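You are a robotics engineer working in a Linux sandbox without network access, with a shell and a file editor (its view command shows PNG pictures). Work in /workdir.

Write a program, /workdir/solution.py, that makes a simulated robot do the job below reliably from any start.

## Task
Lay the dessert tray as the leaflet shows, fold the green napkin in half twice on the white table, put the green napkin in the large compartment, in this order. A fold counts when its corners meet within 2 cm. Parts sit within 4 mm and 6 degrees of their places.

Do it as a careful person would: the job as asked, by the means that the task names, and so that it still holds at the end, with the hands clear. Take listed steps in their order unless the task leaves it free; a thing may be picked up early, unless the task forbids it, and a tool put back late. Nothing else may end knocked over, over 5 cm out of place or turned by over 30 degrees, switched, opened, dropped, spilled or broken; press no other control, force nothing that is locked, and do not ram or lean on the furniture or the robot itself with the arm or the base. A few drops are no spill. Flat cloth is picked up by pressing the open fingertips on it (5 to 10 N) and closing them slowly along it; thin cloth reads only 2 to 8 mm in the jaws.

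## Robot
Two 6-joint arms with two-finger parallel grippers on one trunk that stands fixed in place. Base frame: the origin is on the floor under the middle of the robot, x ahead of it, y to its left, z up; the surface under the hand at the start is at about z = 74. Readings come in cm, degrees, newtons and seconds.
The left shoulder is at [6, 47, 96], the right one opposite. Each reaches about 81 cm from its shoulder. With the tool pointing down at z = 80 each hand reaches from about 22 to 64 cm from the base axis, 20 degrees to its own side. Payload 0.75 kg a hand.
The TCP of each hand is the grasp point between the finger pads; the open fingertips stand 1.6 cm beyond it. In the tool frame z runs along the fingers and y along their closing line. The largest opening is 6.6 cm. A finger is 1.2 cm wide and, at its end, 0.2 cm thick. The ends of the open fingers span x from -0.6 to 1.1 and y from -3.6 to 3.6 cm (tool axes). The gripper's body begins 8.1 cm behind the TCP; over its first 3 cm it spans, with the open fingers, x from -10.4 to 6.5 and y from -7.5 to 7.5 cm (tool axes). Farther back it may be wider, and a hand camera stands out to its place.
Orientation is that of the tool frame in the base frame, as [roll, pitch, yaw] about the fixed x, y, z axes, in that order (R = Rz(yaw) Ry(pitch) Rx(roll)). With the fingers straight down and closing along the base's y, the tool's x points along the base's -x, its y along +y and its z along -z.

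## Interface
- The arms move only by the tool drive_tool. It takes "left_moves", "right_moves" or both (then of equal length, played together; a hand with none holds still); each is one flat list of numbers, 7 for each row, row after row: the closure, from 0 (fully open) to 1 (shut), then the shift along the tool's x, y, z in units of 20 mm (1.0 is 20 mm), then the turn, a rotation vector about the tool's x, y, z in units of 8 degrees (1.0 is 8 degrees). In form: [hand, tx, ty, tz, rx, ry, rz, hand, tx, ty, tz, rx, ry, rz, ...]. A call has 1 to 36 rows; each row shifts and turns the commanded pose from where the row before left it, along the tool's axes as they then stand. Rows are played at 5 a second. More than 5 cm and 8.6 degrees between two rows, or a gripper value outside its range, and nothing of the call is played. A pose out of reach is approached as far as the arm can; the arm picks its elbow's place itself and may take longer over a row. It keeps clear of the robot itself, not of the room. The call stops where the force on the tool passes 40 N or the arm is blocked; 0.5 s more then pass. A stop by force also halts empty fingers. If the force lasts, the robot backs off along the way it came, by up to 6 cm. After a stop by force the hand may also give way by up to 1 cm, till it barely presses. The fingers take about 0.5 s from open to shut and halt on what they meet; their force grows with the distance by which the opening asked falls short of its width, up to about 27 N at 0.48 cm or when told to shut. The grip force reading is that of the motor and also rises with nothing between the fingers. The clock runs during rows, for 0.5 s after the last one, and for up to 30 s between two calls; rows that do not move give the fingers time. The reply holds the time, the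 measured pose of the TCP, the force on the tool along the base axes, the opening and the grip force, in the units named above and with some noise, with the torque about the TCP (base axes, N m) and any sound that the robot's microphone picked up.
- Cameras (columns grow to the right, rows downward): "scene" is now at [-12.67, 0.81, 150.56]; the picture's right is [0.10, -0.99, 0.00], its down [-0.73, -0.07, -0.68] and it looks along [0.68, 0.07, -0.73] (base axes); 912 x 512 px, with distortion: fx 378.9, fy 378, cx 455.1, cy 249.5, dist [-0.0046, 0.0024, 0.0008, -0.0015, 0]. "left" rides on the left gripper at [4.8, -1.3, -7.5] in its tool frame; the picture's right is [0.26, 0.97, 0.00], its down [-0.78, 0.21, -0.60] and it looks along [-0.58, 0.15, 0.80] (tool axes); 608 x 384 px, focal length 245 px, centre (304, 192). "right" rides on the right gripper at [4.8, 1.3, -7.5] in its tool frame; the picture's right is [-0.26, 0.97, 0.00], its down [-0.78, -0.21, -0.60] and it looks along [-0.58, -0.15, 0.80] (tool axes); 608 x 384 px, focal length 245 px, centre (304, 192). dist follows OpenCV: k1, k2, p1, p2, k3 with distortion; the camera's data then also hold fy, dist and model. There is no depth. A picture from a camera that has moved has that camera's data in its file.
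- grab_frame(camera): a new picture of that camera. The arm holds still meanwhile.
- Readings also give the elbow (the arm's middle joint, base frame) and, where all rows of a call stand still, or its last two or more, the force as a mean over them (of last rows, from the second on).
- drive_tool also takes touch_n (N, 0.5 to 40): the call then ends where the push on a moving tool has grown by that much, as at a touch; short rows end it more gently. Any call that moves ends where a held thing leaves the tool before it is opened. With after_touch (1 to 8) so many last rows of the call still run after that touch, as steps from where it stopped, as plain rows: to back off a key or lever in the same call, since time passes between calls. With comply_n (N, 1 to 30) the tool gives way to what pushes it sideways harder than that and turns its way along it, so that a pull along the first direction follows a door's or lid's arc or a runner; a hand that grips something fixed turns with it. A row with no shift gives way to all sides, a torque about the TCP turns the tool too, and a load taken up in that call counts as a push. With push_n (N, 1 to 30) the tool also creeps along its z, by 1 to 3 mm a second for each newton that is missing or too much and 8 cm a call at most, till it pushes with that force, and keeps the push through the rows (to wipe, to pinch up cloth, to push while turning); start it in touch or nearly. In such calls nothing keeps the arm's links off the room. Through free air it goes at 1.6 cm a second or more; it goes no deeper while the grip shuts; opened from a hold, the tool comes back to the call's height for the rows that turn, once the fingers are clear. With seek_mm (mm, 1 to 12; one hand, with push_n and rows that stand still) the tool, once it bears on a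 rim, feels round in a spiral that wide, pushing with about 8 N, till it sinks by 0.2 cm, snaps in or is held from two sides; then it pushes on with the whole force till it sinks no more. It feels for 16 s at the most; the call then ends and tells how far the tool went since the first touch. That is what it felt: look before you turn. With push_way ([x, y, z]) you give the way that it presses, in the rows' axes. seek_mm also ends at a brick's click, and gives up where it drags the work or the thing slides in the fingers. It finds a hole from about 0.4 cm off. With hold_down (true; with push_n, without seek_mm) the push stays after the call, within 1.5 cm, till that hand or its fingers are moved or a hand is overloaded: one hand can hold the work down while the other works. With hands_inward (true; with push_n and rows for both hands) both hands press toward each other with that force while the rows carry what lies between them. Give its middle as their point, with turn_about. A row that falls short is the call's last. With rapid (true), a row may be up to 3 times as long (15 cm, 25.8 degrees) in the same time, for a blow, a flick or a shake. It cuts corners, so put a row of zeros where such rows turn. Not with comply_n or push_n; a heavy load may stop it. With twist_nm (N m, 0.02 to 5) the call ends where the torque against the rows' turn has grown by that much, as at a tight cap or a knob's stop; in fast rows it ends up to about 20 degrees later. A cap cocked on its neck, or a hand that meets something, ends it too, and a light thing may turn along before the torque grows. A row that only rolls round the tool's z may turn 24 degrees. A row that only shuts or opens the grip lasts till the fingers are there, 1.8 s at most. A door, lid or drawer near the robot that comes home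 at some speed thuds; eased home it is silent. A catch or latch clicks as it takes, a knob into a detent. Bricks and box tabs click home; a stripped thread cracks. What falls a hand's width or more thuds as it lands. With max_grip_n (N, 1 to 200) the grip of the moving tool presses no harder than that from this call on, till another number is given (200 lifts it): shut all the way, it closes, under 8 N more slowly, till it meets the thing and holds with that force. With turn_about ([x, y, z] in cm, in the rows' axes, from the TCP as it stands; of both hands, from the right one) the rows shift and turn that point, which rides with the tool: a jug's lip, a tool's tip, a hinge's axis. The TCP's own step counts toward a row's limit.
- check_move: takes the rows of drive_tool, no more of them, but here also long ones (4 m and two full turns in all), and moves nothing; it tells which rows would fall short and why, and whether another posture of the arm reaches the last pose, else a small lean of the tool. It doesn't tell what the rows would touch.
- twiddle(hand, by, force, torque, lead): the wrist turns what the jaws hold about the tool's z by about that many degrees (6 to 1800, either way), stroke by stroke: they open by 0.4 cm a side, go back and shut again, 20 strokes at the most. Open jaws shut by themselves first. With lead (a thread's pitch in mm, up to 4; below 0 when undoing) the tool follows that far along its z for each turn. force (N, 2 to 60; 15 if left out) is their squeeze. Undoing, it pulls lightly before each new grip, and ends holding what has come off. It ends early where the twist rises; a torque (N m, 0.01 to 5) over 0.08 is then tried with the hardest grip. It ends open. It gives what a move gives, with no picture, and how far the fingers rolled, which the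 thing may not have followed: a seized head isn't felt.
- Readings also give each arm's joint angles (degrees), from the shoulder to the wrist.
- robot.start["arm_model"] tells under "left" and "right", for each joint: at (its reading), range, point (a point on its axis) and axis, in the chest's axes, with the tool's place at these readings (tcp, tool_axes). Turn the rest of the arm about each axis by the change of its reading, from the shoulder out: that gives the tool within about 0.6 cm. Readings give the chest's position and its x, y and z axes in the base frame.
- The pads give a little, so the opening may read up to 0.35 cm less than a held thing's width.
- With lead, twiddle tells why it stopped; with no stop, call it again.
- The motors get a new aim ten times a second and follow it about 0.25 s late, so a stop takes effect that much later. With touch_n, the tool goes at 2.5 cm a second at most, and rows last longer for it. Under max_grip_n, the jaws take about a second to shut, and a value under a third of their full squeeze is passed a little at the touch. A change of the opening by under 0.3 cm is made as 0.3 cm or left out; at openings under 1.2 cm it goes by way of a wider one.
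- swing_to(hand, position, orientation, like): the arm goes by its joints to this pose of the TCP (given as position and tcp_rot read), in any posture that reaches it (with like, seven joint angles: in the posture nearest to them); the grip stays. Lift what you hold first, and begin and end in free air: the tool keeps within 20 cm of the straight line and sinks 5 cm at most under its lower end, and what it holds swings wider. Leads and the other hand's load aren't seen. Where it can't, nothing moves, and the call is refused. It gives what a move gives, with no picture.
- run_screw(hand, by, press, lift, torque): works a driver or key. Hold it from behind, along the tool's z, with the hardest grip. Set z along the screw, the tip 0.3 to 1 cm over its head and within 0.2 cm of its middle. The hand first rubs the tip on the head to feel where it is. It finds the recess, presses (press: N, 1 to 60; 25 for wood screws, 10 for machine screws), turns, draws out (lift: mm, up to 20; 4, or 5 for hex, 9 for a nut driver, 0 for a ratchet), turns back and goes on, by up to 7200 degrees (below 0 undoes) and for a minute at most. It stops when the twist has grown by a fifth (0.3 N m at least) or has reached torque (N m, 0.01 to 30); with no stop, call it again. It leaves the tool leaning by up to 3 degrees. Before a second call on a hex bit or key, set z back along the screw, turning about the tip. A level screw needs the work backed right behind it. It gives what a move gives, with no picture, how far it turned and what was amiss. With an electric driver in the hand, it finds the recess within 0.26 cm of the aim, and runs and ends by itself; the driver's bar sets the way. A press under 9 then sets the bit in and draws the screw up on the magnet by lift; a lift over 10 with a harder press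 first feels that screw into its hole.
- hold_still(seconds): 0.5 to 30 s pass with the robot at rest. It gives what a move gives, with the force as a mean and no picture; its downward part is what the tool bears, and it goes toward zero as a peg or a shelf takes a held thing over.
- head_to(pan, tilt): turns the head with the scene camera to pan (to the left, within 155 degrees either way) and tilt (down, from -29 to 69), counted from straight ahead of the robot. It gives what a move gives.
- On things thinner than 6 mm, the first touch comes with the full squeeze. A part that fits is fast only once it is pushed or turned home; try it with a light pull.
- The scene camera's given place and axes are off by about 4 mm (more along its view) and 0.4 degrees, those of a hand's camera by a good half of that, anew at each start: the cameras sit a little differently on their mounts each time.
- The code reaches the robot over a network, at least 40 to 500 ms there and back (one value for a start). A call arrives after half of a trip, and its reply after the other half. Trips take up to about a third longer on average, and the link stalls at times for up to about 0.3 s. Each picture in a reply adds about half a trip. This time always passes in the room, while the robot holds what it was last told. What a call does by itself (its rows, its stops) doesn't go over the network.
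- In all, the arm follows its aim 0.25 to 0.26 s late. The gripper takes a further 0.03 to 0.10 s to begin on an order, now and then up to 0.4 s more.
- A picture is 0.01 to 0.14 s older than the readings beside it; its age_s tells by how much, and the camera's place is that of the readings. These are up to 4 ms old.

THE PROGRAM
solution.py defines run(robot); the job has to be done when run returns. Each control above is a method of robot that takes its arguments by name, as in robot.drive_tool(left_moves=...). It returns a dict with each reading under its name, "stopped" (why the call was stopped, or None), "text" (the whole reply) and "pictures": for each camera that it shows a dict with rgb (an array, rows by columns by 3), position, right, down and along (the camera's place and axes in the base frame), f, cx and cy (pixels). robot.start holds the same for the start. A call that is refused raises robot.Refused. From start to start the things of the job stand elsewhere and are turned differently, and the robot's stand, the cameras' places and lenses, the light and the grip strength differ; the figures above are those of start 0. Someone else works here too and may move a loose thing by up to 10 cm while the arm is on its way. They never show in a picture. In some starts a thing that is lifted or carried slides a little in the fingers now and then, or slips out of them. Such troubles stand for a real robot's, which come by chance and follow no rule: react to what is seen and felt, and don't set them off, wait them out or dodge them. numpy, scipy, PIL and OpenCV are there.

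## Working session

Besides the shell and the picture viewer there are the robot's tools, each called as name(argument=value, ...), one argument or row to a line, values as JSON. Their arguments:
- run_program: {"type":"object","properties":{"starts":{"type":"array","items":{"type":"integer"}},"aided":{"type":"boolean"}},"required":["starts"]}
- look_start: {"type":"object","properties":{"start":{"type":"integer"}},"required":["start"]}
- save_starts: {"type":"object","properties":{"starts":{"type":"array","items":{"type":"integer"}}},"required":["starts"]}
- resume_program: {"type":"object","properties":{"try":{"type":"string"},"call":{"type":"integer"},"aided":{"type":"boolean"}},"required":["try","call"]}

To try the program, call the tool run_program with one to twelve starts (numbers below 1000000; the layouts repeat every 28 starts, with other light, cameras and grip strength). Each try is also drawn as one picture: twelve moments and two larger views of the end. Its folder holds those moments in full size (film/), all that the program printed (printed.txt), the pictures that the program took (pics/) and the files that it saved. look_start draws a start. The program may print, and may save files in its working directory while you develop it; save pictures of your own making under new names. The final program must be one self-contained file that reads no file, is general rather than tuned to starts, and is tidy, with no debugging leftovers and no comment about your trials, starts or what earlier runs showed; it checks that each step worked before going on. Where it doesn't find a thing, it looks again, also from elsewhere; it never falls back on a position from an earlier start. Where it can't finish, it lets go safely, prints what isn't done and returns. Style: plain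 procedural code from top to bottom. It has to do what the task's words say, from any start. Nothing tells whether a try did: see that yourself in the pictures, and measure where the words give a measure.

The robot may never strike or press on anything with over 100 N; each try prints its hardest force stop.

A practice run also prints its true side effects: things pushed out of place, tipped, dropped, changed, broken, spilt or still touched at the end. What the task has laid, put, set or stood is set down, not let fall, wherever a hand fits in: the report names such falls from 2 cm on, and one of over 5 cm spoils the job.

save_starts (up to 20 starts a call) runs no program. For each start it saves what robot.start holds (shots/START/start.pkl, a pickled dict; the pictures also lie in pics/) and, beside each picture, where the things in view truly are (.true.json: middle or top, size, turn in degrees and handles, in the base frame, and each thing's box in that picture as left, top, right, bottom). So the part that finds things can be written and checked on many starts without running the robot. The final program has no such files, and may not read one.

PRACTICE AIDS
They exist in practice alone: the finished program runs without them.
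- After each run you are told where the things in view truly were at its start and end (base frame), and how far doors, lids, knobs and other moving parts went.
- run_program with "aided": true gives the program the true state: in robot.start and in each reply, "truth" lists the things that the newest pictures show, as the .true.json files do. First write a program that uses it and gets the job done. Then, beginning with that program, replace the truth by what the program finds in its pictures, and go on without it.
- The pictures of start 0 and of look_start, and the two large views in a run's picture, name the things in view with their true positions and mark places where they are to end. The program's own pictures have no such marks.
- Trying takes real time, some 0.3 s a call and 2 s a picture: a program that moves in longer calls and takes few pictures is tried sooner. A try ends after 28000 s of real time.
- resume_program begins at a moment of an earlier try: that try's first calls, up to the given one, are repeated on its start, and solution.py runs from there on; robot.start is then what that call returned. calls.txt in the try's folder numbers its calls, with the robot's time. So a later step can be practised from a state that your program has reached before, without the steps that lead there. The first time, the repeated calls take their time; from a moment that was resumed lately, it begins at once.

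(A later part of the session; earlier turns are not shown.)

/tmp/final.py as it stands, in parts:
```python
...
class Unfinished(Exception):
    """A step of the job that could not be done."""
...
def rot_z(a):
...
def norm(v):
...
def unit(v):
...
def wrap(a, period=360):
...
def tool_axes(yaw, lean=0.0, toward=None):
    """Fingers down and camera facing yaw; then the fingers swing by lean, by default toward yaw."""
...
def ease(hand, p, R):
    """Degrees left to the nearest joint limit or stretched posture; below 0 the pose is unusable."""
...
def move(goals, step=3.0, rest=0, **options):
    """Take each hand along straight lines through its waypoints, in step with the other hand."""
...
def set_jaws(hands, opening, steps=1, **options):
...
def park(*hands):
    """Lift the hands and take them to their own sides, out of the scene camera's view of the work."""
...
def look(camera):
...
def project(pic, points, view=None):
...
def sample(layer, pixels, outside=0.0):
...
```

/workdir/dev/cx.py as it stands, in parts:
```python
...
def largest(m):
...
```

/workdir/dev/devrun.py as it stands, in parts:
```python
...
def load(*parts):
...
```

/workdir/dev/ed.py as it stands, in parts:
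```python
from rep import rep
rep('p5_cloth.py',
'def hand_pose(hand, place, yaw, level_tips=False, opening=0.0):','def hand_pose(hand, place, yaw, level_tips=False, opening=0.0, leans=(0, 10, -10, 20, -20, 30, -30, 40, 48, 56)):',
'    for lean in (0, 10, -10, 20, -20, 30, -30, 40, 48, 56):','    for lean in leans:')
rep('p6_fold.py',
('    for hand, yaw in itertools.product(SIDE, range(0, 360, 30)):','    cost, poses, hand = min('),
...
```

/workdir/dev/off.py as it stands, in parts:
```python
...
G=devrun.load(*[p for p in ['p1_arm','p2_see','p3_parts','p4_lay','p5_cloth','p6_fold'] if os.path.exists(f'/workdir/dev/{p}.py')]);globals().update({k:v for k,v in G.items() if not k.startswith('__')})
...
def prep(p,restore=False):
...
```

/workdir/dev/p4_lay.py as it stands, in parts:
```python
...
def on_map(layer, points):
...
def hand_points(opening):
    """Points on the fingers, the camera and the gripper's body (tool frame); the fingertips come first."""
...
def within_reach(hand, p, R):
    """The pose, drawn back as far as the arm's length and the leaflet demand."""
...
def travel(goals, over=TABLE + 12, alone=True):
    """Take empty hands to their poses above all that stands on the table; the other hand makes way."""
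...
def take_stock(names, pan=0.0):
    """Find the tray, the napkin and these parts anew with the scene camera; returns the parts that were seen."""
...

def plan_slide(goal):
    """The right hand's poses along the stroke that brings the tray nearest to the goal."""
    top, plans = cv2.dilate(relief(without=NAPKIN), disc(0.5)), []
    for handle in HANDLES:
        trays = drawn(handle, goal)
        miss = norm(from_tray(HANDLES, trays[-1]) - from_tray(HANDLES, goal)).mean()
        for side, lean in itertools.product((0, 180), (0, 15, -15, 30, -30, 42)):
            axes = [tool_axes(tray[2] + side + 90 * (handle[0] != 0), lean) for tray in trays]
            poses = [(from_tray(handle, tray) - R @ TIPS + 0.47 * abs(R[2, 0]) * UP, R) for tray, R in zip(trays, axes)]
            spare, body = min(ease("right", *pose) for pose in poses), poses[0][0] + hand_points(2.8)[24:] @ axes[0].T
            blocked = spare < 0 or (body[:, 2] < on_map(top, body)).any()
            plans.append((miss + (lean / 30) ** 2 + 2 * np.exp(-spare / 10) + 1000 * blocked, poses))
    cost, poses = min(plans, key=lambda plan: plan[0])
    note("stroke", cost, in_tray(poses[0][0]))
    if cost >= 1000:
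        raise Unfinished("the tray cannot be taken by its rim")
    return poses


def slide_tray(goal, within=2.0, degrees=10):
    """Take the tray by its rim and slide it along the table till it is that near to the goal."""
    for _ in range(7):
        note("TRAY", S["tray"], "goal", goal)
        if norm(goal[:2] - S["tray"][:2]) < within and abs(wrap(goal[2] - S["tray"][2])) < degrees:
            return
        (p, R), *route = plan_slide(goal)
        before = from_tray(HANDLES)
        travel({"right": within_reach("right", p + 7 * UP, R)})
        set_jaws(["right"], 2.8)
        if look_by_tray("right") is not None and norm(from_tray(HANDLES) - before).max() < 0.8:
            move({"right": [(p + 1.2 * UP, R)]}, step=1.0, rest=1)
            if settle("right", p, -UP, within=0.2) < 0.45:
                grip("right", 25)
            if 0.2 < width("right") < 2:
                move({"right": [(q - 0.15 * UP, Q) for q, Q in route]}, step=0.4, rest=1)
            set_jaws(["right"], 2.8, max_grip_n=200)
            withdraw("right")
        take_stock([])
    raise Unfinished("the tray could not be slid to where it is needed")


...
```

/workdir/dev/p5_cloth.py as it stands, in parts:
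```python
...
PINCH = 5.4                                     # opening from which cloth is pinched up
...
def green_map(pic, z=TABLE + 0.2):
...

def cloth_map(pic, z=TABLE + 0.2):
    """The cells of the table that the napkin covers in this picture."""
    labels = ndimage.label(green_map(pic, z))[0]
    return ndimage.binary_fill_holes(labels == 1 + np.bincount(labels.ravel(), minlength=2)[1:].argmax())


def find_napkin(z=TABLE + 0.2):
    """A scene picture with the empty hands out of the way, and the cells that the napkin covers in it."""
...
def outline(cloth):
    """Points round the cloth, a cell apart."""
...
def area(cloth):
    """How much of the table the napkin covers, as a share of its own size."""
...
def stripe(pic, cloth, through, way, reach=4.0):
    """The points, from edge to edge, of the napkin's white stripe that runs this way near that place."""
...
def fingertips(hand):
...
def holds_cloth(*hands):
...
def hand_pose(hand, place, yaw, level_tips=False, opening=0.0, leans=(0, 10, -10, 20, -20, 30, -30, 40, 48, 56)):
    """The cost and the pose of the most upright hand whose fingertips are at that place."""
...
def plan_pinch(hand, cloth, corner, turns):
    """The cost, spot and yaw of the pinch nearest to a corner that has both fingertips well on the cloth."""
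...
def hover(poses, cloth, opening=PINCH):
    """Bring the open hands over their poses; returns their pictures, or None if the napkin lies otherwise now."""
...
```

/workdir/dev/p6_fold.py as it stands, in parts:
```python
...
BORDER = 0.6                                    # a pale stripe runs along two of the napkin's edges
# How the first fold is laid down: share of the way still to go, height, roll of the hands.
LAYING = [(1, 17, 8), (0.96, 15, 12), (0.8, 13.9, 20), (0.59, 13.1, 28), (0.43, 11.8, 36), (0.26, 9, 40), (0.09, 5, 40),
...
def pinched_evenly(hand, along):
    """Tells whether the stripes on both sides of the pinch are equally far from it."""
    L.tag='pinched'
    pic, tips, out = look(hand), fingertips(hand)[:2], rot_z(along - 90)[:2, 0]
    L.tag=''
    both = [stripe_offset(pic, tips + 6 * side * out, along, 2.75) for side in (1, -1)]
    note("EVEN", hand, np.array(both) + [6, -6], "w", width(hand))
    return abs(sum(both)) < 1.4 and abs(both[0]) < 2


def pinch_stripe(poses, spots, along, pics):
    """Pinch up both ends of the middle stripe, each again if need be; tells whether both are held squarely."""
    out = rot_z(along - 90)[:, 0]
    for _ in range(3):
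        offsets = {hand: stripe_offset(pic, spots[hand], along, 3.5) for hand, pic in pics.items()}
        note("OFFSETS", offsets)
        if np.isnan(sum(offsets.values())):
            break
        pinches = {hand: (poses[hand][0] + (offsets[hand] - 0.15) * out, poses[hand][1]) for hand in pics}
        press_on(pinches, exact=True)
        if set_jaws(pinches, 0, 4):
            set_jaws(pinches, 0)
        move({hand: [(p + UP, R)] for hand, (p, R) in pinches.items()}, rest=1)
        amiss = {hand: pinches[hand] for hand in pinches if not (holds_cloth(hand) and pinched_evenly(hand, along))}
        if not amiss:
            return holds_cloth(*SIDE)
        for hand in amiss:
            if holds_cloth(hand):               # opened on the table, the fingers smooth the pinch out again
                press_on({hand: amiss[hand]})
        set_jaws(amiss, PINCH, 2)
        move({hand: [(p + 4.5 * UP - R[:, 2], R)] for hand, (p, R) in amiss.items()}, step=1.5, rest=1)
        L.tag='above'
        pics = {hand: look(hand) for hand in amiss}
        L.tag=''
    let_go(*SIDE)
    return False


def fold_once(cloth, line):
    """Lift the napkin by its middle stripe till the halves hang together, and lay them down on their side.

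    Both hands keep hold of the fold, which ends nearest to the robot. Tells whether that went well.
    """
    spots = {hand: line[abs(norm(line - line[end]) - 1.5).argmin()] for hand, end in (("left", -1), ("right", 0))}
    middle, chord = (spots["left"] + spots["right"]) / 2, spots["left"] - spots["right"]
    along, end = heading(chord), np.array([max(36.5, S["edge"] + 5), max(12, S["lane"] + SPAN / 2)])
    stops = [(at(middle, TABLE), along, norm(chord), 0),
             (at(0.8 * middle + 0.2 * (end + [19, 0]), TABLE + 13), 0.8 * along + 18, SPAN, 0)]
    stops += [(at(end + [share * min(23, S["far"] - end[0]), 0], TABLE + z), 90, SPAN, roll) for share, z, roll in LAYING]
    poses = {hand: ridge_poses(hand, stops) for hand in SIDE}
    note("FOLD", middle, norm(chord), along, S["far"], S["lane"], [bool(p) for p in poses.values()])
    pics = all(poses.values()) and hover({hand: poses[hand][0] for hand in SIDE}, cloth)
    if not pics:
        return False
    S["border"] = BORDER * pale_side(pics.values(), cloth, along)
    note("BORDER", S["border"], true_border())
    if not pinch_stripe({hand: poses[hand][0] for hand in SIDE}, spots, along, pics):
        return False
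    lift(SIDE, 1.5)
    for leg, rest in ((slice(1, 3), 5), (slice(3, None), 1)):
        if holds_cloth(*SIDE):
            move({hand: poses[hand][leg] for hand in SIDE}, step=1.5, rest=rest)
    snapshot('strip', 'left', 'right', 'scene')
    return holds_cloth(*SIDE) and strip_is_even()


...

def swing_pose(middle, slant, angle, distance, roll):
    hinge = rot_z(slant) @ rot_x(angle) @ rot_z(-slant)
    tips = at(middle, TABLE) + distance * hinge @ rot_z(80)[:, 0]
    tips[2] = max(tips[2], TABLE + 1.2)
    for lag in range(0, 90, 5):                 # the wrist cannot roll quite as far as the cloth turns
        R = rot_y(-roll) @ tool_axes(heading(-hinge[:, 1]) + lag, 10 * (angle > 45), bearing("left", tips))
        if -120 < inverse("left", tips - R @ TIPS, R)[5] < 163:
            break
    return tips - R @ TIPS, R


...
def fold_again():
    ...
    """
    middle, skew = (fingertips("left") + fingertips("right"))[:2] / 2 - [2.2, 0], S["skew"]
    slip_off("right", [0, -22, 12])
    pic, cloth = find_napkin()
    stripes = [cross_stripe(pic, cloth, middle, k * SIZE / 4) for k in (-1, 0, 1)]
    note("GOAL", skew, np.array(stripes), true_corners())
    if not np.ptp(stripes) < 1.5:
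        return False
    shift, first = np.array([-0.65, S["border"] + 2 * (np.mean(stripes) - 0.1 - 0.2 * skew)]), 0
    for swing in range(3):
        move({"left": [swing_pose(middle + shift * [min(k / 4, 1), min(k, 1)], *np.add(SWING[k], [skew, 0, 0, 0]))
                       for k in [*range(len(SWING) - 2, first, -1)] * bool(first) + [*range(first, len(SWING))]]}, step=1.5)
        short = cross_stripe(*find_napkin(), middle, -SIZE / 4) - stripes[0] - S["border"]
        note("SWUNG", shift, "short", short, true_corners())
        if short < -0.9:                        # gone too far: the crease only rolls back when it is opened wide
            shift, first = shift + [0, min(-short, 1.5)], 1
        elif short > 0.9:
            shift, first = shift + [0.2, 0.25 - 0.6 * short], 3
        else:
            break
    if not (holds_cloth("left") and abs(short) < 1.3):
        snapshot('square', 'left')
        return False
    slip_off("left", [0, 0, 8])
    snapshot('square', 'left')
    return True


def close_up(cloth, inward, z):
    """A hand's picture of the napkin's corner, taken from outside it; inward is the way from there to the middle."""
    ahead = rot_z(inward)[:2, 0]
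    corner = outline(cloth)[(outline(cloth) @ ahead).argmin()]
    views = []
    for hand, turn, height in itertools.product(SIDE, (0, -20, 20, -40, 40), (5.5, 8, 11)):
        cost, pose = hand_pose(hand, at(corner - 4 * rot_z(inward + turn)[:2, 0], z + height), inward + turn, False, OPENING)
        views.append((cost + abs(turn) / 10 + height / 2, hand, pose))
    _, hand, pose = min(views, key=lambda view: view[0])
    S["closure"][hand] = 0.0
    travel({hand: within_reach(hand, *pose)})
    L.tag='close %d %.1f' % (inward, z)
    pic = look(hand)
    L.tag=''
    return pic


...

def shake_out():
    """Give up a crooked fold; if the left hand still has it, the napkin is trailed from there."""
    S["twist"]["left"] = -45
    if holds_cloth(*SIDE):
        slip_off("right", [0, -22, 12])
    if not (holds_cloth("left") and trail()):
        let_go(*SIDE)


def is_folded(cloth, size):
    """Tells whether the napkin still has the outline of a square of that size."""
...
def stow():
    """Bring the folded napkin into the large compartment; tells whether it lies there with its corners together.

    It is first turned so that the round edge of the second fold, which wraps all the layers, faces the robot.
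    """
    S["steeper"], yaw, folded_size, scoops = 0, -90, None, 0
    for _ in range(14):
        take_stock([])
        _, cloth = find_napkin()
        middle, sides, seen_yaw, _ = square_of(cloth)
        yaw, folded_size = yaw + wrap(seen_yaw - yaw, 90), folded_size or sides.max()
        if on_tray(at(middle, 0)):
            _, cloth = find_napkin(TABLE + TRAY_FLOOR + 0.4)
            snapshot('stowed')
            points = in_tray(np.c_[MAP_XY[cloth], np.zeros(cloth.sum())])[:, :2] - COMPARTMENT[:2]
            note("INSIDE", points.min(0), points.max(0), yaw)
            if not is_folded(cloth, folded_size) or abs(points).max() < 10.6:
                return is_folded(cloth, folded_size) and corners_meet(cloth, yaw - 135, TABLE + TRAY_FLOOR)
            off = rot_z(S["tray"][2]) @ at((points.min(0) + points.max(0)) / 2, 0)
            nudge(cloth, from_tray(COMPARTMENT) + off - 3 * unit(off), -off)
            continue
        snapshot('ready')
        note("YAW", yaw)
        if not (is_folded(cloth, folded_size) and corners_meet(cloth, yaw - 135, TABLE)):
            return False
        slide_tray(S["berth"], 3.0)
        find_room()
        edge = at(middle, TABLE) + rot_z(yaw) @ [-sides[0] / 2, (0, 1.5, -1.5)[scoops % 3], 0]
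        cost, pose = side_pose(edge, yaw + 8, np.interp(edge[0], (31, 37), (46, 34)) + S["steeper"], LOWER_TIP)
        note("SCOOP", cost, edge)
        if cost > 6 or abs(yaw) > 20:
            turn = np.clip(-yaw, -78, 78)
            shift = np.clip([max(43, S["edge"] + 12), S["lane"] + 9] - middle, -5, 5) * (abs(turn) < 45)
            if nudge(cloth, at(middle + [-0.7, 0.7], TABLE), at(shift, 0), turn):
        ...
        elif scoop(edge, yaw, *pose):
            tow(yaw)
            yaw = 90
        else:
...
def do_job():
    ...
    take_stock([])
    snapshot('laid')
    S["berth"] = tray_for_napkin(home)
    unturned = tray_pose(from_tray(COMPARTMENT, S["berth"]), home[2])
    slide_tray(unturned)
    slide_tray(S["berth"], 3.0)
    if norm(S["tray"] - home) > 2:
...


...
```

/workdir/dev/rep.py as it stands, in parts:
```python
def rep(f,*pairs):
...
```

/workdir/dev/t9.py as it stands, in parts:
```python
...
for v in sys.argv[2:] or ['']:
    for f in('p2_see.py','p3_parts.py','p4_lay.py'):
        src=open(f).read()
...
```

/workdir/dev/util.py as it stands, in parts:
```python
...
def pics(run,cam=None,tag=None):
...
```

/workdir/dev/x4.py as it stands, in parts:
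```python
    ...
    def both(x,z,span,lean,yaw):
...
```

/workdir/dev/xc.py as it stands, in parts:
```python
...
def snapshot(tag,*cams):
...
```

```bash
cd /workdir/dev; python sk.py $(cd ../runs; grep -l SWUNG 06[23]*/out.txt | cut -d/ -f1) 2>&1 | cut -c1-200; grep -h BORDER ../runs/062*/out.txt; grep -l BORDER ../runs/062*/out.txt | tr '\n' ' '
```

```text
062_start1 stripe -1.8 edge -2.2 true -2.8 vert [-3.8 -3.8 -2.9] [-0.4 -0.4 -0.2] mid -1.7  [-0.5 -0.2] m err [1.55 1.5 ] grow 0.5 [ 0.6 -0.6]
062_start16 stripe 1.2 edge -0.0 true 1.6 vert [2.  2.  2.3] [0.5 0.5 0.7] mid -0.1  [-0.5 -0.2] m err [ 0.25 -0.25] grow 0.25 [-0.6 -0.6]
062_start20 stripe 0.0 edge 1.1 true -0.4 vert [-1.6 -1.6 -1.3] [-0.3 -0.2 -0.2] mid -0.9  [-0.5 -0.2] m err [0.05 0.4 ] grow -0.75 [-0.6 -0.6]
062_start22 stripe 0.4 edge 0.6 true 1.3 vert [-1.6 -1.4 -1.7] [-0.5 -0.5 -0.5] mid 0.3  [-0.5  1. ] m err [0.2 1.9] grow -0.25 [-0.6  0.6]
062_start6 stripe -2.0 edge -0.6 true -2.2 vert [-1.6 -1.8 -0.3] [-0.1 -0.   0.2] mid -1.0  [-0.5 -0.2] m err [1.25 1.2 ] grow 0.25 [ 0.6 -0.6]
062_start8 stripe 1.0 edge 1.1 true 1.9 vert [ 0.  -0.2  0.3] [ 0.  -0.   0.3] mid 0.8  [-0.5  1. ] m err [-0.6   0.75] grow 0.0 [0.6 0.6]
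063_start17 stripe -2.9 edge -3.9 true -5.9 vert [-5.2 -4.2 -2.8] [-0.4 -0.3 -0.1] mid -1.6  [-0.65 -0.09] err [2.3  1.75] grow 0.25 -0.6
063_start2 stripe 0.5 edge -0.6 true 1.7 vert [-2.3 -5.6 -5.7] [1.1 0.7 0.7] mid 0.8  [-0.65  1.27] err [1.4 1.8] grow 0.25 -0.6
063_start23 stripe 0.0 edge 0.6 true 0.1 vert [-1.1 -0.  -0. ] [-0.1 -0.  -0. ] mid 0.2  [-0.65 -0.45] err [0.8  0.85] grow 0.5 -0.6
063_start27 stripe -2.7 edge -1.1 true -2.3 vert [-4.3 -3.1 -4.2] [-1.4 -1.2 -1.1] mid -0.5  [-0.65 -1.73] err [-0.2  -1.75] grow 0.0 -0.6
063_start4 stripe 1.2 edge 0.6 true -1.6 vert [2.7 1.5 0.8] [0.4 0.3 0.4] mid 0.6  [-0.65  0.85] err [0.8 0.9] grow 0.75 0.6
063_start7 stripe -3.0 edge -1.7 true -3.2 vert [-4.4 -3.7 -5.6] [-1.3 -1.2 -1.4] mid -0.6  [-0.65 -1.88] err [0.5 0.2] grow 0.5 -0.6
511 BORDER [ 0.6 -0.6] [-1. -1.]
365 BORDER [-0.6 -0.6] [-1. -1.]
438 BORDER [-0.6 -0.6] [-1. -1.]
452 BORDER [-0.6  0.6] [-1.  1.]
390 BORDER [ 0.6 -0.6] [ 1. -1.]
470 BORDER [ 0.6 -0.6] [-1. -1.]
556 BORDER [ 0.6 -0.6] [ 1. -1.]
638 BORDER [-0.6 -0.6] [-1. -1.]
535 BORDER [ 0.6 -0.6] [-1. -1.]
568 BORDER [0.6 0.6] [1. 1.]
../runs/062_start1/out.txt ../runs/062_start16/out.txt ../runs/062_start20/out.txt ../runs/062_start22/out.txt ../runs/062_start26/out.txt ../runs/062_start6/out.txt ../runs/062_start8/out.txt 
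```

```bash
cd /workdir/dev; mkdir -p bak/2230; cp p[1-6]_*.py bak/2230/; python - <<'E'
from rep import rep
rep('p5_cloth.py',
'''def cloth_map(pic, z=TABLE + 0.2):
    """The cells of the table that the napkin covers in this picture."""
    labels = ndimage.label(green_map(pic, z))[0]
    return ndimage.binary_fill_holes(labels == 1 + np.bincount(labels.ravel(), minlength=2)[1:].argmax())
''','''def largest(mask):
    labels = ndimage.label(mask)[0]
    return labels == 1 + np.bincount(labels.ravel(), minlength=2)[1:].argmax()


def cloth_map(pic, z=TABLE + 0.2):
    """The cells of the table that the napkin covers in this picture."""
    return ndimage.binary_fill_holes(largest(green_map(pic, z)))
''')
rep('p6_fold.py',
'''# How the first fold is laid down''','''NIP = 4.7                                       # opening from which the middle stripe is pinched up
NEAT = 3.2                                      # layers whose corners meet within 2 cm look no more ragged than this
# How the first fold is laid down''',
'''    return abs(sum(both)) < 1.4 and abs(both[0]) < 2''','''    return abs(sum(both)) < 1.4 and both[0] - both[1] > -0.6''',
'''"""Tells whether the stripes on both sides of the pinch are equally far from it."""''','''"""Tells whether the stripes on both sides of the pinch are equally far from it, and not drawn in too far."""''',
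"(offsets[hand] - 0.15) * out","(offsets[hand] - 0.2) * out",
'''        set_jaws(amiss, PINCH, 2)
        move({hand: [(p + 4.5 * UP - R[:, 2], R)] for hand, (p, R) in amiss.items()}, step=1.5, rest=1)
''','''        set_jaws(amiss, 6.0, 3)
        move({hand: [(p + 4.5 * UP - R[:, 2], R)] for hand, (p, R) in amiss.items()}, step=1.5)
        set_jaws(amiss, NIP)
''',
"hover({hand: poses[hand][0] for hand in SIDE}, cloth)","hover({hand: poses[hand][0] for hand in SIDE}, cloth, NIP)",
('''    for leg, rest in ((slice(1, 3), 5)''','''def swing_pose'''),
'''    for up in ([1, 2], [7, 5, 3, 2], [7, 5, 3, 2]):
        for leg, rest in ((up, 5), (range(3, len(stops)), 1)):
            move({hand: [poses[hand][k] for k in leg] for hand in SIDE}, step=1.5, rest=rest)
            if not holds_cloth(*SIDE):
                return False
        snapshot('strip', 'scene')
        if strip_is_even():
            return True
    return no_time_left()


def no_time_left():
    """Tells whether it is too late to open the napkin out once more."""
    return S["reply"]["t"] > S["time up"] - 600


def raggedness(pic, place, inward):
    """How far the top layer's corner lies inside the others, plus how far the edges beside it step in and out."""
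    steps = np.arange(-4, 6.5, 0.1)
    grid = np.stack(np.meshgrid(steps, steps, indexing="ij"), -1)
    pixels = project(pic, place + 0.25 * UP + grid @ rot_z(inward - 45).T[:2])
    green, light = sample(pic["green"] * (pic["fingers"] == 0), pixels), np.log(0.1 + sample(pic["light"], pixels))
    cloth = largest(cv2.morphologyEx(np.uint8(ndimage.binary_opening(green > 0.07)), cv2.MORPH_CLOSE, np.ones((13, 13))))
    if not cloth.any():
        return np.inf
    lines = abs(cv2.GaussianBlur(light, (0, 0), 1.0) - cv2.GaussianBlur(light, (0, 0), 2.0))
    plain = cloth & (green > 0.1) & (lines < max(0.014, 6 * np.median(lines[cloth])))
    top = largest(ndimage.binary_opening(plain, np.ones((18, 18))))
    if not top.any():
        return np.inf
    tip, top_tip = [grid[mask][grid[mask].sum(1).argmin()] for mask in (cloth, top)]
    edges = [steps[mask[:, (abs(steps - start - 2.7) < 2.1) & mask.any(0)].argmax(0)]
             for mask, start in ((cloth, tip[1]), (cloth.T, tip[0]))]
    note("RAGGED", pic["camera"], norm(top_tip - grid[cloth & (norm(grid - tip) < 3.5)].min(0)), max(np.ptp(edge) if len(edge) else np.inf for edge in edges))
    return (norm(top_tip - grid[cloth & (norm(grid - tip) < 3.5)].min(0))
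            + max(np.ptp(edge) if len(edge) else np.inf for edge in edges))


def strip_is_even():
    """Tells whether the open corners of the folded napkin meet, a quarter's length beyond the top stripe."""
    L.tag='strip'
    ragged = [raggedness(look(hand), at(fingertips(hand) + [14, 1.5 * side, 0], TABLE), -135 * side)
              for hand, side in SIDE.items()]
    L.tag=''
    pic, cloth = find_napkin()
    middle = (fingertips("left") + fingertips("right"))[:2] / 2
    line = stripe(pic, cloth, middle + [6, 0], 90, 3.0) - middle
    line, S["skew"] = line[abs(line[:, 1]) < 11], 0.0
    if len(line) < 100:
        return False
    ys = np.array([-14.0, 14.0])
    ends = np.array([CELL * np.flatnonzero(on_map(cloth, middle + [0, y] + np.outer(np.arange(90), [CELL, 0]))).max(initial=0)
                     for y in ys])
    slope, level_with = np.polyfit(line[:, 1], line[:, 0], 1)
    beyond, S["skew"] = ends - level_with - slope * ys, -np.degrees(slope)
    note("STRIP", ends, beyond.round(1))
    return max(ragged) < NEAT + 0.2 and abs(beyond - 7.9).max() < 1.1 and np.ptp(ends) < 1.6


''',
"    shift, first = np.array([-0.65, S[\"border\"] + 2 * (np.mean(stripes) - 0.1 - 0.2 * skew)]), 0",
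"    shift, first = np.array([-0.75, S[\"border\"] + np.mean(stripes) - 0.55]), 0",
'''    if not (holds_cloth("left") and abs(short) < 1.3):''','''    if not (holds_cloth("left") and (abs(short) < 1.3 or no_time_left())):''',
('def close_up(','def shake_out'),
'''def corners_meet(cloth, inward, z, leeway=0.0):
    """Look closely at the open corner of the folded napkin; inward is the way from there to its middle."""
    corner = outline(cloth)[(outline(cloth) @ rot_z(inward)[:2, 0]).argmin()]
    views = []
    for hand, turn, height in itertools.product(SIDE, (0, -20, 20, -40, 40), (5.5, 8, 11)):
        cost, pose = hand_pose(hand, at(corner - 4 * rot_z(inward + turn)[:2, 0], z + height), inward + turn, False, OPENING)
        views.append((cost + abs(turn) / 10 + height / 2, hand, pose))
    _, hand, pose = min(views, key=lambda view: view[0])
    S["closure"][hand] = 0.0
    travel({hand: within_reach(hand, *pose)})
    L.tag='close %d %.1f' % (inward, z)
    pic = look(hand)
    L.tag=''
    park(hand)
    return raggedness(pic, at(corner, z), inward) < NEAT + leeway


''',
'''    """Bring the folded napkin into the large compartment; tells whether it lies there with its corners together.
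''','''    """Bring the folded napkin into the large compartment; tells whether it lies there and need not be folded anew.
''',
"    for _ in range(14):\n        take_stock([])","    for step in range(14):\n        take_stock([])",
'''            if not is_folded(cloth, folded_size) or abs(points).max() < 10.6:
                return is_folded(cloth, folded_size) and corners_meet(cloth, yaw - 135, TABLE + TRAY_FLOOR)
''','''            if not is_folded(cloth, folded_size) or abs(points).max() < 10.6:
                S["neat"] = is_folded(cloth, folded_size) and corners_meet(cloth, yaw - 135, TABLE + TRAY_FLOOR)
                return S["neat"] or no_time_left()
''',
'''        if not (is_folded(cloth, folded_size) and corners_meet(cloth, yaw - 135, TABLE)):
            return False
''','''        if not (is_folded(cloth, folded_size) and (step or no_time_left() or corners_meet(cloth, yaw - 135, TABLE, 0.3))):
            return False
''',
"abs(yaw) > 20:","abs(yaw) > 25:",
'''    snapshot('laid')
    snapshot('stowed')
''','''    snapshot('laid')
    snapshot('stowed')
    if not S["neat"]:
        raise Unfinished("the corners of the folded napkin do not meet")
''')
E
grep -n "^def swing_pose\|^def shake_out" p6_fold.py; cat rep.py; sed -n '/^HANDLES/p' p*.py; cat y6.py; sed -n 1,60p mock.py
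```

```text
179:def swing_pose(middle, slant, angle, distance, roll):
253:def shake_out():
def rep(f,*pairs):
    s=open(f).read()
    for a,b in zip(pairs[::2],pairs[1::2]):
        if isinstance(a,tuple):
            i=s.index(a[0]);j=s.index(a[1],i+1) if a[1] else len(s);s=s[:i]+b+s[j:]
        else:
            assert a in s,a;s=s.replace(a,b)
    open(f,'w').write(s)
HANDLES = np.array([(0, -18.1, 0.9), (0, 18.1, 0.9), (10.9, 3, 0.9), (-10.9, 3, 0.9)])      # on the rim
def main(robot):
    begin(robot);log=pickle.load(open('/workdir/runs/062_start20/log.pkl','rb'));e=[e for e in log if e[0]=='pic' and e[3]['n']==435][0];S.update(pickle.loads(e[3]['S']))
    S['time up']=300;S['laid inward']=False;S['tolerance']=.8
    if os.environ['W']=='a': spread_out(False)
    if os.environ['W']=='b':
        global pinched_evenly
        note(fold_once(*ff()));shake_out();pinched_evenly=lambda *a:True
        note(fold_once(*ff()));note(fold_again());S['closure']['left']=1;shake_out()
    if os.environ['W']=='c':
        global take_stock,slide_tray
        take_stock=slide_tray=lambda *a:0;stow()
def ff():
    pic,cloth=find_napkin();return cloth,stripe(pic,cloth,square_of(cloth)[0],90,2.75)
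"""mock.py start run: dry run of the stub with kinematic arms and canned pictures"""
from off import *
import sys,os,itertools
from scipy.spatial.transform import Rotation
s=int(sys.argv[1]);P=pics(sys.argv[2]);seq=[int(a) for a in sys.argv[3:]]
class Mock:
    Refused=RuntimeError
    def __init__(m):
        m.start=pickle.load(open(f'/workdir/shots/{s}/start.pkl','rb'));m.start['truth']=list(truth(s).values());m.r={k:v for k,v in m.start.items() if k!='pictures'};m.r['stopped']=None;m.k=0
    def drive_tool(m,**k):
        for h in SIDE:
            if h+'_moves' not in k: continue
            p=np.array(m.r[h+'_position']);R=Rotation.from_euler('xyz',m.r[h+'_tcp_rot'],degrees=True).as_matrix();rows=np.reshape(k[h+'_moves'],(-1,7));worst=99
            for row in rows: p=p+R@row[1:4]*2;R=R@rot_vec(row[4:]*8);worst=min(worst,ease(h,p,R))
            if worst<-6: print('  mock: ease',h,round(worst),p)
            m.r={**m.r,h+'_position':list(p),h+'_tcp_rot':list(Rotation.from_matrix(R).as_euler('xyz',degrees=True)),h+'_gripper_width':max(6.6*(1-row[0]),.2),'t':m.r['t']+len(rows)/5+.5}
        return m.r
    def head_to(m,**k): return m.r
    def hold_still(m,**k): return m.r
    def grab_frame(m,camera):
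        c=[p for p in P if p['cam']==camera]
        if camera=='scene': p=min(c,key=lambda p:abs(p['n']-seq[min(m.k,len(seq)-1)]));m.k+=1
        else: p=min(c,key=lambda p:100*(p['tag']!='above')+abs(p['n']-seq[min(m.k-1,len(seq)-1)]-3)+0*norm(np.array(p['r'][camera+'_position'])-m.r[camera+'_position']))
        return {**m.r,'pictures':{camera:p}}
os.makedirs(f'/tmp/m_start{s}',exist_ok=True);os.chdir(f'/tmp/m_start{s}');g={};exec(open('/workdir/solution.py').read(),g);g['run'](Mock());print(open('out.txt').read())
```

```bash
cd /workdir/dev; python - <<'E'
from rep import rep
rep('p4_lay.py',
'''def plan_slide(goal):
    """The right hand's poses along the stroke that brings the tray nearest to the goal."""''',
'''def plan_slide(goal, tried):
    """The right hand's poses along the stroke that brings the tray nearest to the goal, best from a hold not yet tried."""''',
'''            plans.append((miss + (lean / 30) ** 2 + 2 * np.exp(-spare / 10) + 1000 * blocked, poses))''',
'''            repeats = sum(norm(poses[0][0] - p) < 0.3 for p in tried)
            plans.append((miss + (lean / 30) ** 2 + 2 * np.exp(-spare / 10) + 1000 * blocked + repeats ** 2, poses))''',
'''    for _ in range(7):
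        note("TRAY", S["tray"], "goal", goal)
        if norm(goal[:2] - S["tray"][:2]) < within and abs(wrap(goal[2] - S["tray"][2])) < degrees:
            return
        (p, R), *route = plan_slide(goal)
''','''    tried = []
    while norm(goal[:2] - S["tray"][:2]) > within or abs(wrap(goal[2] - S["tray"][2])) > degrees:
        note("TRAY", S["tray"], "goal", goal)
        if len(tried) == 9:
            raise Unfinished("the tray could not be slid to where it is needed")
        (p, R), *route = plan_slide(goal, tried)
        tried.append(p)
''','''        take_stock([])
    raise Unfinished("the tray could not be slid to where it is needed")
''','''        take_stock([])
''')
E
grep -n "plan_slide" p*.py; cat > cy.py <<'E'
from cs import *
G['note']=lambda *a:0
for kind,g,name,pic,place,inward in pickle.load(open('/tmp/cor.pkl','rb')):
    print(f"{name} {g:.1f}->{raggedness(pic,place,inward):.1f}",end=' | ')
E
python cy.py; python st.py 063_start0,063_start11,063_start12 10
```

```text
p4_lay.py:551:def plan_slide(goal, tried):
p4_lay.py:578:        (p, R), *route = plan_slide(goal, tried)
63/5r 0.0->2.5 | 63/23r 0.2->2.7 | 59/7l 0.3->0.9 | 59/13l 0.3->0.9 | 63/5l 0.4->1.3 | 62/1r 0.4->1.1 | 62/8l 0.4->1.8 | 58/10l 0.4->1.7 | 63/4l 0.4->1.0 | 62/1l 0.5->1.2 | 58/10r 0.5->1.0 | 59/17l 0.5->2.5 | 62/22r 0.7->2.2 | 62/20l 0.7->2.3 | 62/20r 0.7->2.2 | 63/23l 0.7->1.5 | 62/6l 0.8->3.4 | 62/16r 0.8->1.4 | 62/8r 0.8->2.0 | 59/13r 1.1->3.2 | 59/12l 1.1->2.0 | 63/17l 1.2->1.6 | 59/7r 1.3->5.6 | 62/6r 1.3->4.2 | 62/22l 1.4->3.7 | 63/27l 1.6->3.1 | 63/7r 1.6->3.8 | 63/7l 1.7->3.3 | 62/26l 1.7->0.8 | 59/12r 1.8->5.2 | 59/27r 2.0->1.1 | 63/10r 2.2->3.3 | 59/0l 2.4->4.2 | 63/17r 2.4->2.3 | 62/16l 2.6->2.3 | 62/26r 2.7->4.8 | 59/11l 2.7->3.9 | 63/27r 2.8->4.4 | 59/0r 2.8->3.3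 | 59/23l 3.1->3.1 | 59/17r 3.6->3.5 | 59/27l 3.8->3.9 | 63/2r 3.8->1.8 | 63/10l 4.0->4.6 | 63/4r 4.1->7.0 | 59/23r 4.6->3.9 | 63/2l 5.1->2.1 | 59/11r 5.8->3.4 | 59/7r 6.8->1.3 | 59/7l 14.5->1.5 | 4:266 1.2->2.2 | 4:226 1.8->2.7 | 4:239 2.0->3.2 | 23:231 2.1->1.5 | 23:219 2.1->1.6 | 27:251 2.8->3.7 | 17:197 3.4->2.8 | 17:211 3.4->3.1 | 2:254 3.6->2.5 | 27:213 4.0->3.0 | 27:201 4.0->3.2 | 27:189 4.3->3.1 | 2:266 4.3->3.4 | 2:293 4.7->3.1 | 7:287 5.7->1.2 | 7:275 6.1->1.2 | 
```

View /workdir/dev/a.png

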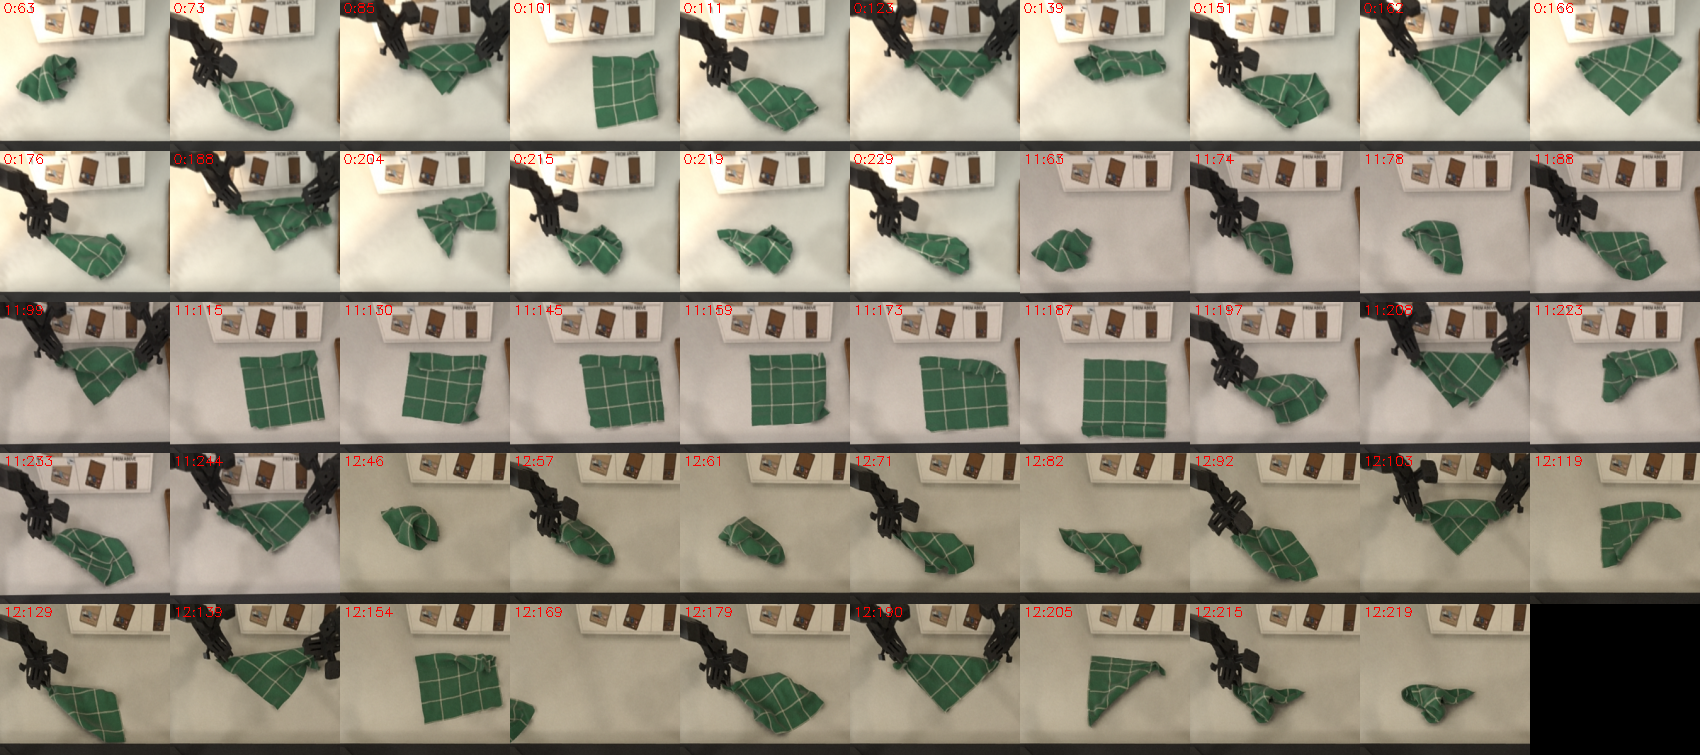

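```bash
cd /workdir/dev; sed -i 's/6 \* np.median(lines\[cloth\])/4.6 * np.median(lines[cloth])/' p6_fold.py; python cy.py; echo; awk '$1>=154 && $1<=180 || /STOP/' ../runs/063_start12/out.txt | cut -c1-200; awk '$1>=115 && $1<=188' ../runs/063_start11/out.txt | grep -E "STATE|FLAT|PASS|STRIPE" | cut -c1-150; python - <<'E'
import pickle,numpy as np
log=pickle.load(open('/workdir/runs/063_start12/log.pkl','rb'))
for i,e in enumerate(log):
    if 158<=i<=170:
        r=e[-1] if isinstance(e[-1],dict) else e[4]
        try: print(i+1,e[0],e[1] if isinstance(e[1],str) else '',r['t'],r['left_position'],r['left_gripper_width'],r['right_position'],r['right_gripper_width'],r.get('stopped'))
        except Exception as x: print(i,e[0],[type(a) for a in e])
E
python mv.py 063 12:154,170
```

```text
63/5r 0.0->2.5 | 63/23r 0.2->2.8 | 59/7l 0.3->0.9 | 59/13l 0.3->1.0 | 63/5l 0.4->1.3 | 62/1r 0.4->1.1 | 62/8l 0.4->1.8 | 58/10l 0.4->1.7 | 63/4l 0.4->1.1 | 62/1l 0.5->1.3 | 58/10r 0.5->1.1 | 59/17l 0.5->2.5 | 62/22r 0.7->3.4 | 62/20l 0.7->2.3 | 62/20r 0.7->2.1 | 63/23l 0.7->1.6 | 62/6l 0.8->3.5 | 62/16r 0.8->1.4 | 62/8r 0.8->2.1 | 59/13r 1.1->3.2 | 59/12l 1.1->2.0 | 63/17l 1.2->1.6 | 59/7r 1.3->5.6 | 62/6r 1.3->4.2 | 62/22l 1.4->3.7 | 63/27l 1.6->3.1 | 63/7r 1.6->3.8 | 63/7l 1.7->3.3 | 62/26l 1.7->0.9 | 59/12r 1.8->5.3 | 59/27r 2.0->1.1 | 63/10r 2.2->3.4 | 59/0l 2.4->4.2 | 63/17r 2.4->2.4 | 62/16l 2.6->2.4 | 62/26r 2.7->4.9 | 59/11l 2.7->4.0 | 63/27r 2.8->4.4 | 59/0r 2.8->3.5 | 59/23l 3.1->3.3 | 59/17r 3.6->3.5 | 59/27l 3.8->3.9 | 63/2r 3.8->1.8 | 63/10l 4.0->4.7 | 63/4r 4.1->7.4 | 59/23r 4.6->4.1 | 63/2l 5.1->2.1 | 59/11r 5.8->3.5 | 59/7r 6.8->1.3 | 59/7l 14.5->1.6 | 4:266 1.2->2.2 | 4:226 1.8->3.2 | 4:239 2.0->3.4 | 23:231 2.1->1.6 | 23:219 2.1->1.6 | 27:251 2.8->3.7 | 17:197 3.4->2.9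 | 17:211 3.4->3.1 | 2:254 3.6->2.5 | 27:213 4.0->3.0 | 27:201 4.0->3.3 | 27:189 4.3->3.2 | 2:266 4.3->3.4 | 2:293 4.7->3.2 | 7:287 5.7->1.3 | 7:275 6.1->1.3 | 
154 STATE 406.2 [] 0.68 [([37.0, -13.0], 83), ([56.0, -10.0], 102), ([57.0, 21.0], 83), ([30.0, 17.0], 88)]
154 PASS 30.86 False
157 differ 0.25
157 differ 0.25
160 press left lean 0 f 9.9 [0.08 0.08 0.07]
160 press right lean 10 f 5.6 [ 0.19 -0.25 -0.08]
169 STATE 451.5 [] 0.55 [([36.0, 41.0], 89), ([43.0, 66.0], 102), ([40.0, 80.0], 60), ([29.0, 80.0], 132), ([20.0, 70.0], 102)]
171 differ 0.35
173 press left lean 10 f 20.2 [0.03 0.08 0.13]
179 STATE 486.2 ['left'] 0.48 [([38.0, -6.0], 97), ([50.0, 11.0], 132), ([31.0, 21.0], 132), ([26.0, 13.0], 139)]
115 STATE 286.2 [] 0.74 [([27.0, 15.0], 147), ([32.0, -10.0], 96), ([58.0, -6.0], 107), ([55.0, 23.0], 81), ([29.0, 19.0], 120)]
115 PASS 28.83 False
130 STATE 324.2 [] 0.7 [([31.0, -4.0], 81), ([56.0, -7.0], 73), ([57.0, 23.0], 96), ([32.0, 26.0], 91)]
130 PASS 29.62 False
145 STATE 362.2 [] 0.74 [([31.0, -10.0], 99), ([55.0, -7.0], 103), ([55.0, 24.0], 84), ([28.0, 19.0], 100)]
145 PASS 28.72 False
159 STATE 400.0 [] 0.73 [([33.0, -8.0], 91), ([56.0, -6.0], 101), ([56.0, 24.0], 76), ([28.0, 22.0], 83)]
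159 PASS 30.14 False
173 STATE 437.6 [] 0.81 [([28.0, -12.0], 87), ([48.0, -10.0], 134), ([55.0, 24.0], 83), ([26.0, 21.0], 101)]
173 PASS 31.76 True
187 STATE 469.3 [] 0.89 [([24.0, -6.0], 91), ([52.0, -7.0], 96), ([55.0, 25.0], 85), ([25.0, 27.0], 102)]
187 FLAT [30.86 33.66] -0.73 0.94 32.01 [0.01 1.05]
158 drive_tool [<class 'str'>, <class 'dict'>, <class 'str'>, <class 'dict'>, <class 'int'>]
159 drive_tool [<class 'str'>, <class 'dict'>, <class 'str'>, <class 'dict'>, <class 'int'>]
160 drive_tool [<class 'str'>, <class 'dict'>, <class 'str'>, <class 'dict'>, <class 'int'>]
161 drive_tool [<class 'str'>, <class 'dict'>, <class 'str'>, <class 'dict'>, <class 'int'>]
162 drive_tool [<class 'str'>, <class 'dict'>, <class 'str'>, <class 'dict'>, <class 'int'>]
163 drive_tool [<class 'str'>, <class 'dict'>, <class 'str'>, <class 'dict'>, <class 'int'>]
164 drive_tool [<class 'str'>, <class 'dict'>, <class 'str'>, <class 'dict'>, <class 'int'>]
165 drive_tool [<class 'str'>, <class 'dict'>, <class 'str'>, <class 'dict'>, <class 'int'>]
166 drive_tool [<class 'str'>, <class 'dict'>, <class 'str'>, <class 'dict'>, <class 'int'>]
167 drive_tool [<class 'str'>, <class 'dict'>, <class 'str'>, <class 'dict'>, <class 'int'>]
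169 pic scene 451.5 [27.13, 67.06, 100.26] 5.39 [26.0, -67.21, 99.81] 5.39 None
169 drive_tool [<class 'str'>, <class 'dict'>, <class 'str'>, <class 'dict'>, <class 'int'>]
171 pic left 458.1 [35.21, 44.45, 81.3] 5.39 [25.96, -67.39, 99.9] 5.39 None
```

View /workdir/dev/a.png

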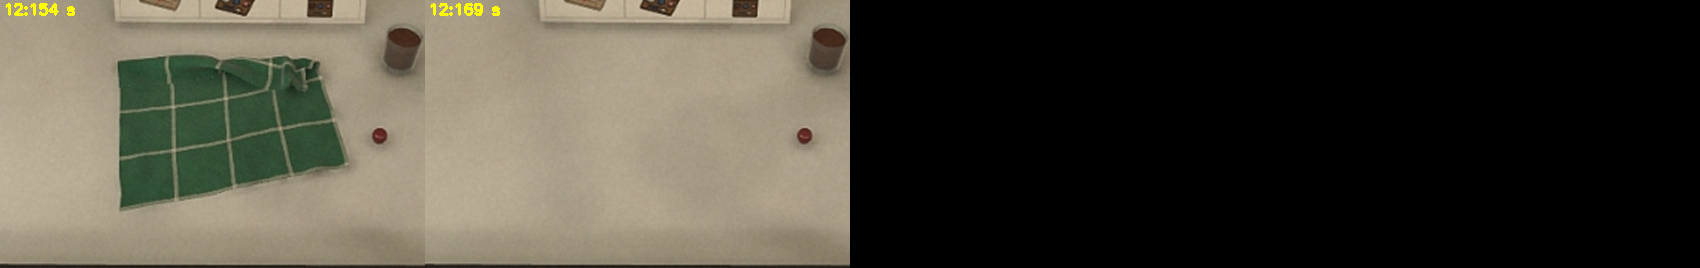

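```bash
cd /workdir/dev; sed -i 's/4.6 \* np.median(lines\[cloth\])/6 * np.median(lines[cloth])/; s/^NEAT = 3.2 /NEAT = 2.9 /; s/max(ragged) < NEAT + 0.2/max(ragged) < NEAT + 0.2/; s/TABLE, 0.3))):/TABLE))):/; s/def corners_meet(cloth, inward, z, leeway=0.0)/def corners_meet(cloth, inward, z)/; s/< NEAT + leeway/< NEAT/' p6_fold.py; cat > t11.py <<'E'
from cs import *
for run,n in (('063_start11',187),('063_start0',101)):
    p=[p for p in pics(run,'scene') if p['n']==n][0];pic=prep(p,True);cloth=cloth_map(pic);ring=outline(cloth)
    near={hand:{"place":ring[(ring@[1,-SIDE[hand]]).argmin()],"inward":unit(np.array([1,-SIDE[hand]]))} for hand in SIDE}
    print(S['edge'],area(cloth),near,[plan_pinch(h,cloth,near[h],ALONG_SIDE) for h in SIDE])
    for h in SIDE:
        c,spot,yaw=plan_pinch(h,cloth,near[h],ALONG_SIDE)
        spot=near[h]['place']+[3.8,-1.2*SIDE[h]];yaw=-90*SIDE[h]
        for lean in (0,20,-20):
            R=tool_axes(yaw,lean);q=at(spot,TABLE)-R@TIPS;body=q+hand_points(6.6)[12:]@R.T
            print(h,lean,ease(h,q,R),body[body[:,2]<on_map(S['relief'],body)][:2])
E
python t11.py; sed -n '/^def relief/,/^def hand_points/p' p4_lay.py
```

```text
21.75 0.8901919215461293 {'left': {'place': array([24.97, 25.91]), 'inward': array([ 0.71, -0.71])}, 'right': {'place': array([23.65, -5.94]), 'inward': array([0.71, 0.71])}} [(1000, None, None), (1000, None, None)]
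left 0 20.41432571015344 []
left 20 9.802761608412577 []
left -20 36.8030526275633 []
right 0 25.92115264770485 [[19.95 -1.36 83.7 ]
 [19.95 -4.36 83.7 ]]
right 20 14.948695200346858 [[ 19.95  -7.7   83.24]
 [ 19.95 -10.52  82.22]]
right -20 12.65545082103462 [[19.95  1.75 81.96]
 [19.95 -1.07 82.99]]
21.75 0.5917431603858152 {'left': {'place': array([26.83, 16.02]), 'inward': array([ 0.71, -0.71])}, 'right': {'place': array([31.61, -7.22]), 'inward': array([0.71, 0.71])}} [(np.float64(2.9260206752726), array([30.25, 15.5 ]), np.float64(-90.0)), (np.float64(3.142804736430855), array([34.75, -5.75]), np.float64(90.0))]
left 0 31.18353525718721 []
left 20 12.282062565312213 []
left -20 25.328575129565735 []
right 0 21.113022088536624 []
right 20 22.41365245618605 []
right -20 6.762859200259257 []
def relief(without=None):
    """A map of how high things stand."""
    local = in_tray(np.dstack([MAP_XY, MAP_XY[..., 0]]))[..., :2]
    inside = (TRAY_HALF - abs(local)).min(-1)
    top = np.where((inside > 0.9) & (abs(local[..., 1] + 3.8) > 0.4), TRAY_FLOOR, 2.0) * (inside > 0)
    for name, pose in S["parts"].items():
        for point in spine(name, pose) if name != without else []:
            covered = norm(MAP_XY - point[:2]) < PARTS[name]["radius"]
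            top[covered] = np.maximum(top[covered], point[2] + PARTS[name]["height"] - TABLE)
            if name == GLASS:
                top[norm(MAP_XY - point[:2]) < 2.55] -= 1.05
    if without != NAPKIN:
        top = np.maximum(top, np.minimum(1.5 * CELL * ndimage.distance_transform_edt(S["napkin"]), 6))
    local = (MAP_XY - S["leaflet"][:2]) @ rot_z(S["leaflet"][2])[:2, :2]
    top = np.maximum(top, np.clip(1.9 * (local[..., 0] + 1.5), 0, 27) * (abs(local[..., 1]) < 22))
    return np.float32(TABLE + np.where(MAP_XY[..., 0] < 19, 10, top))


def hand_points(opening):
```

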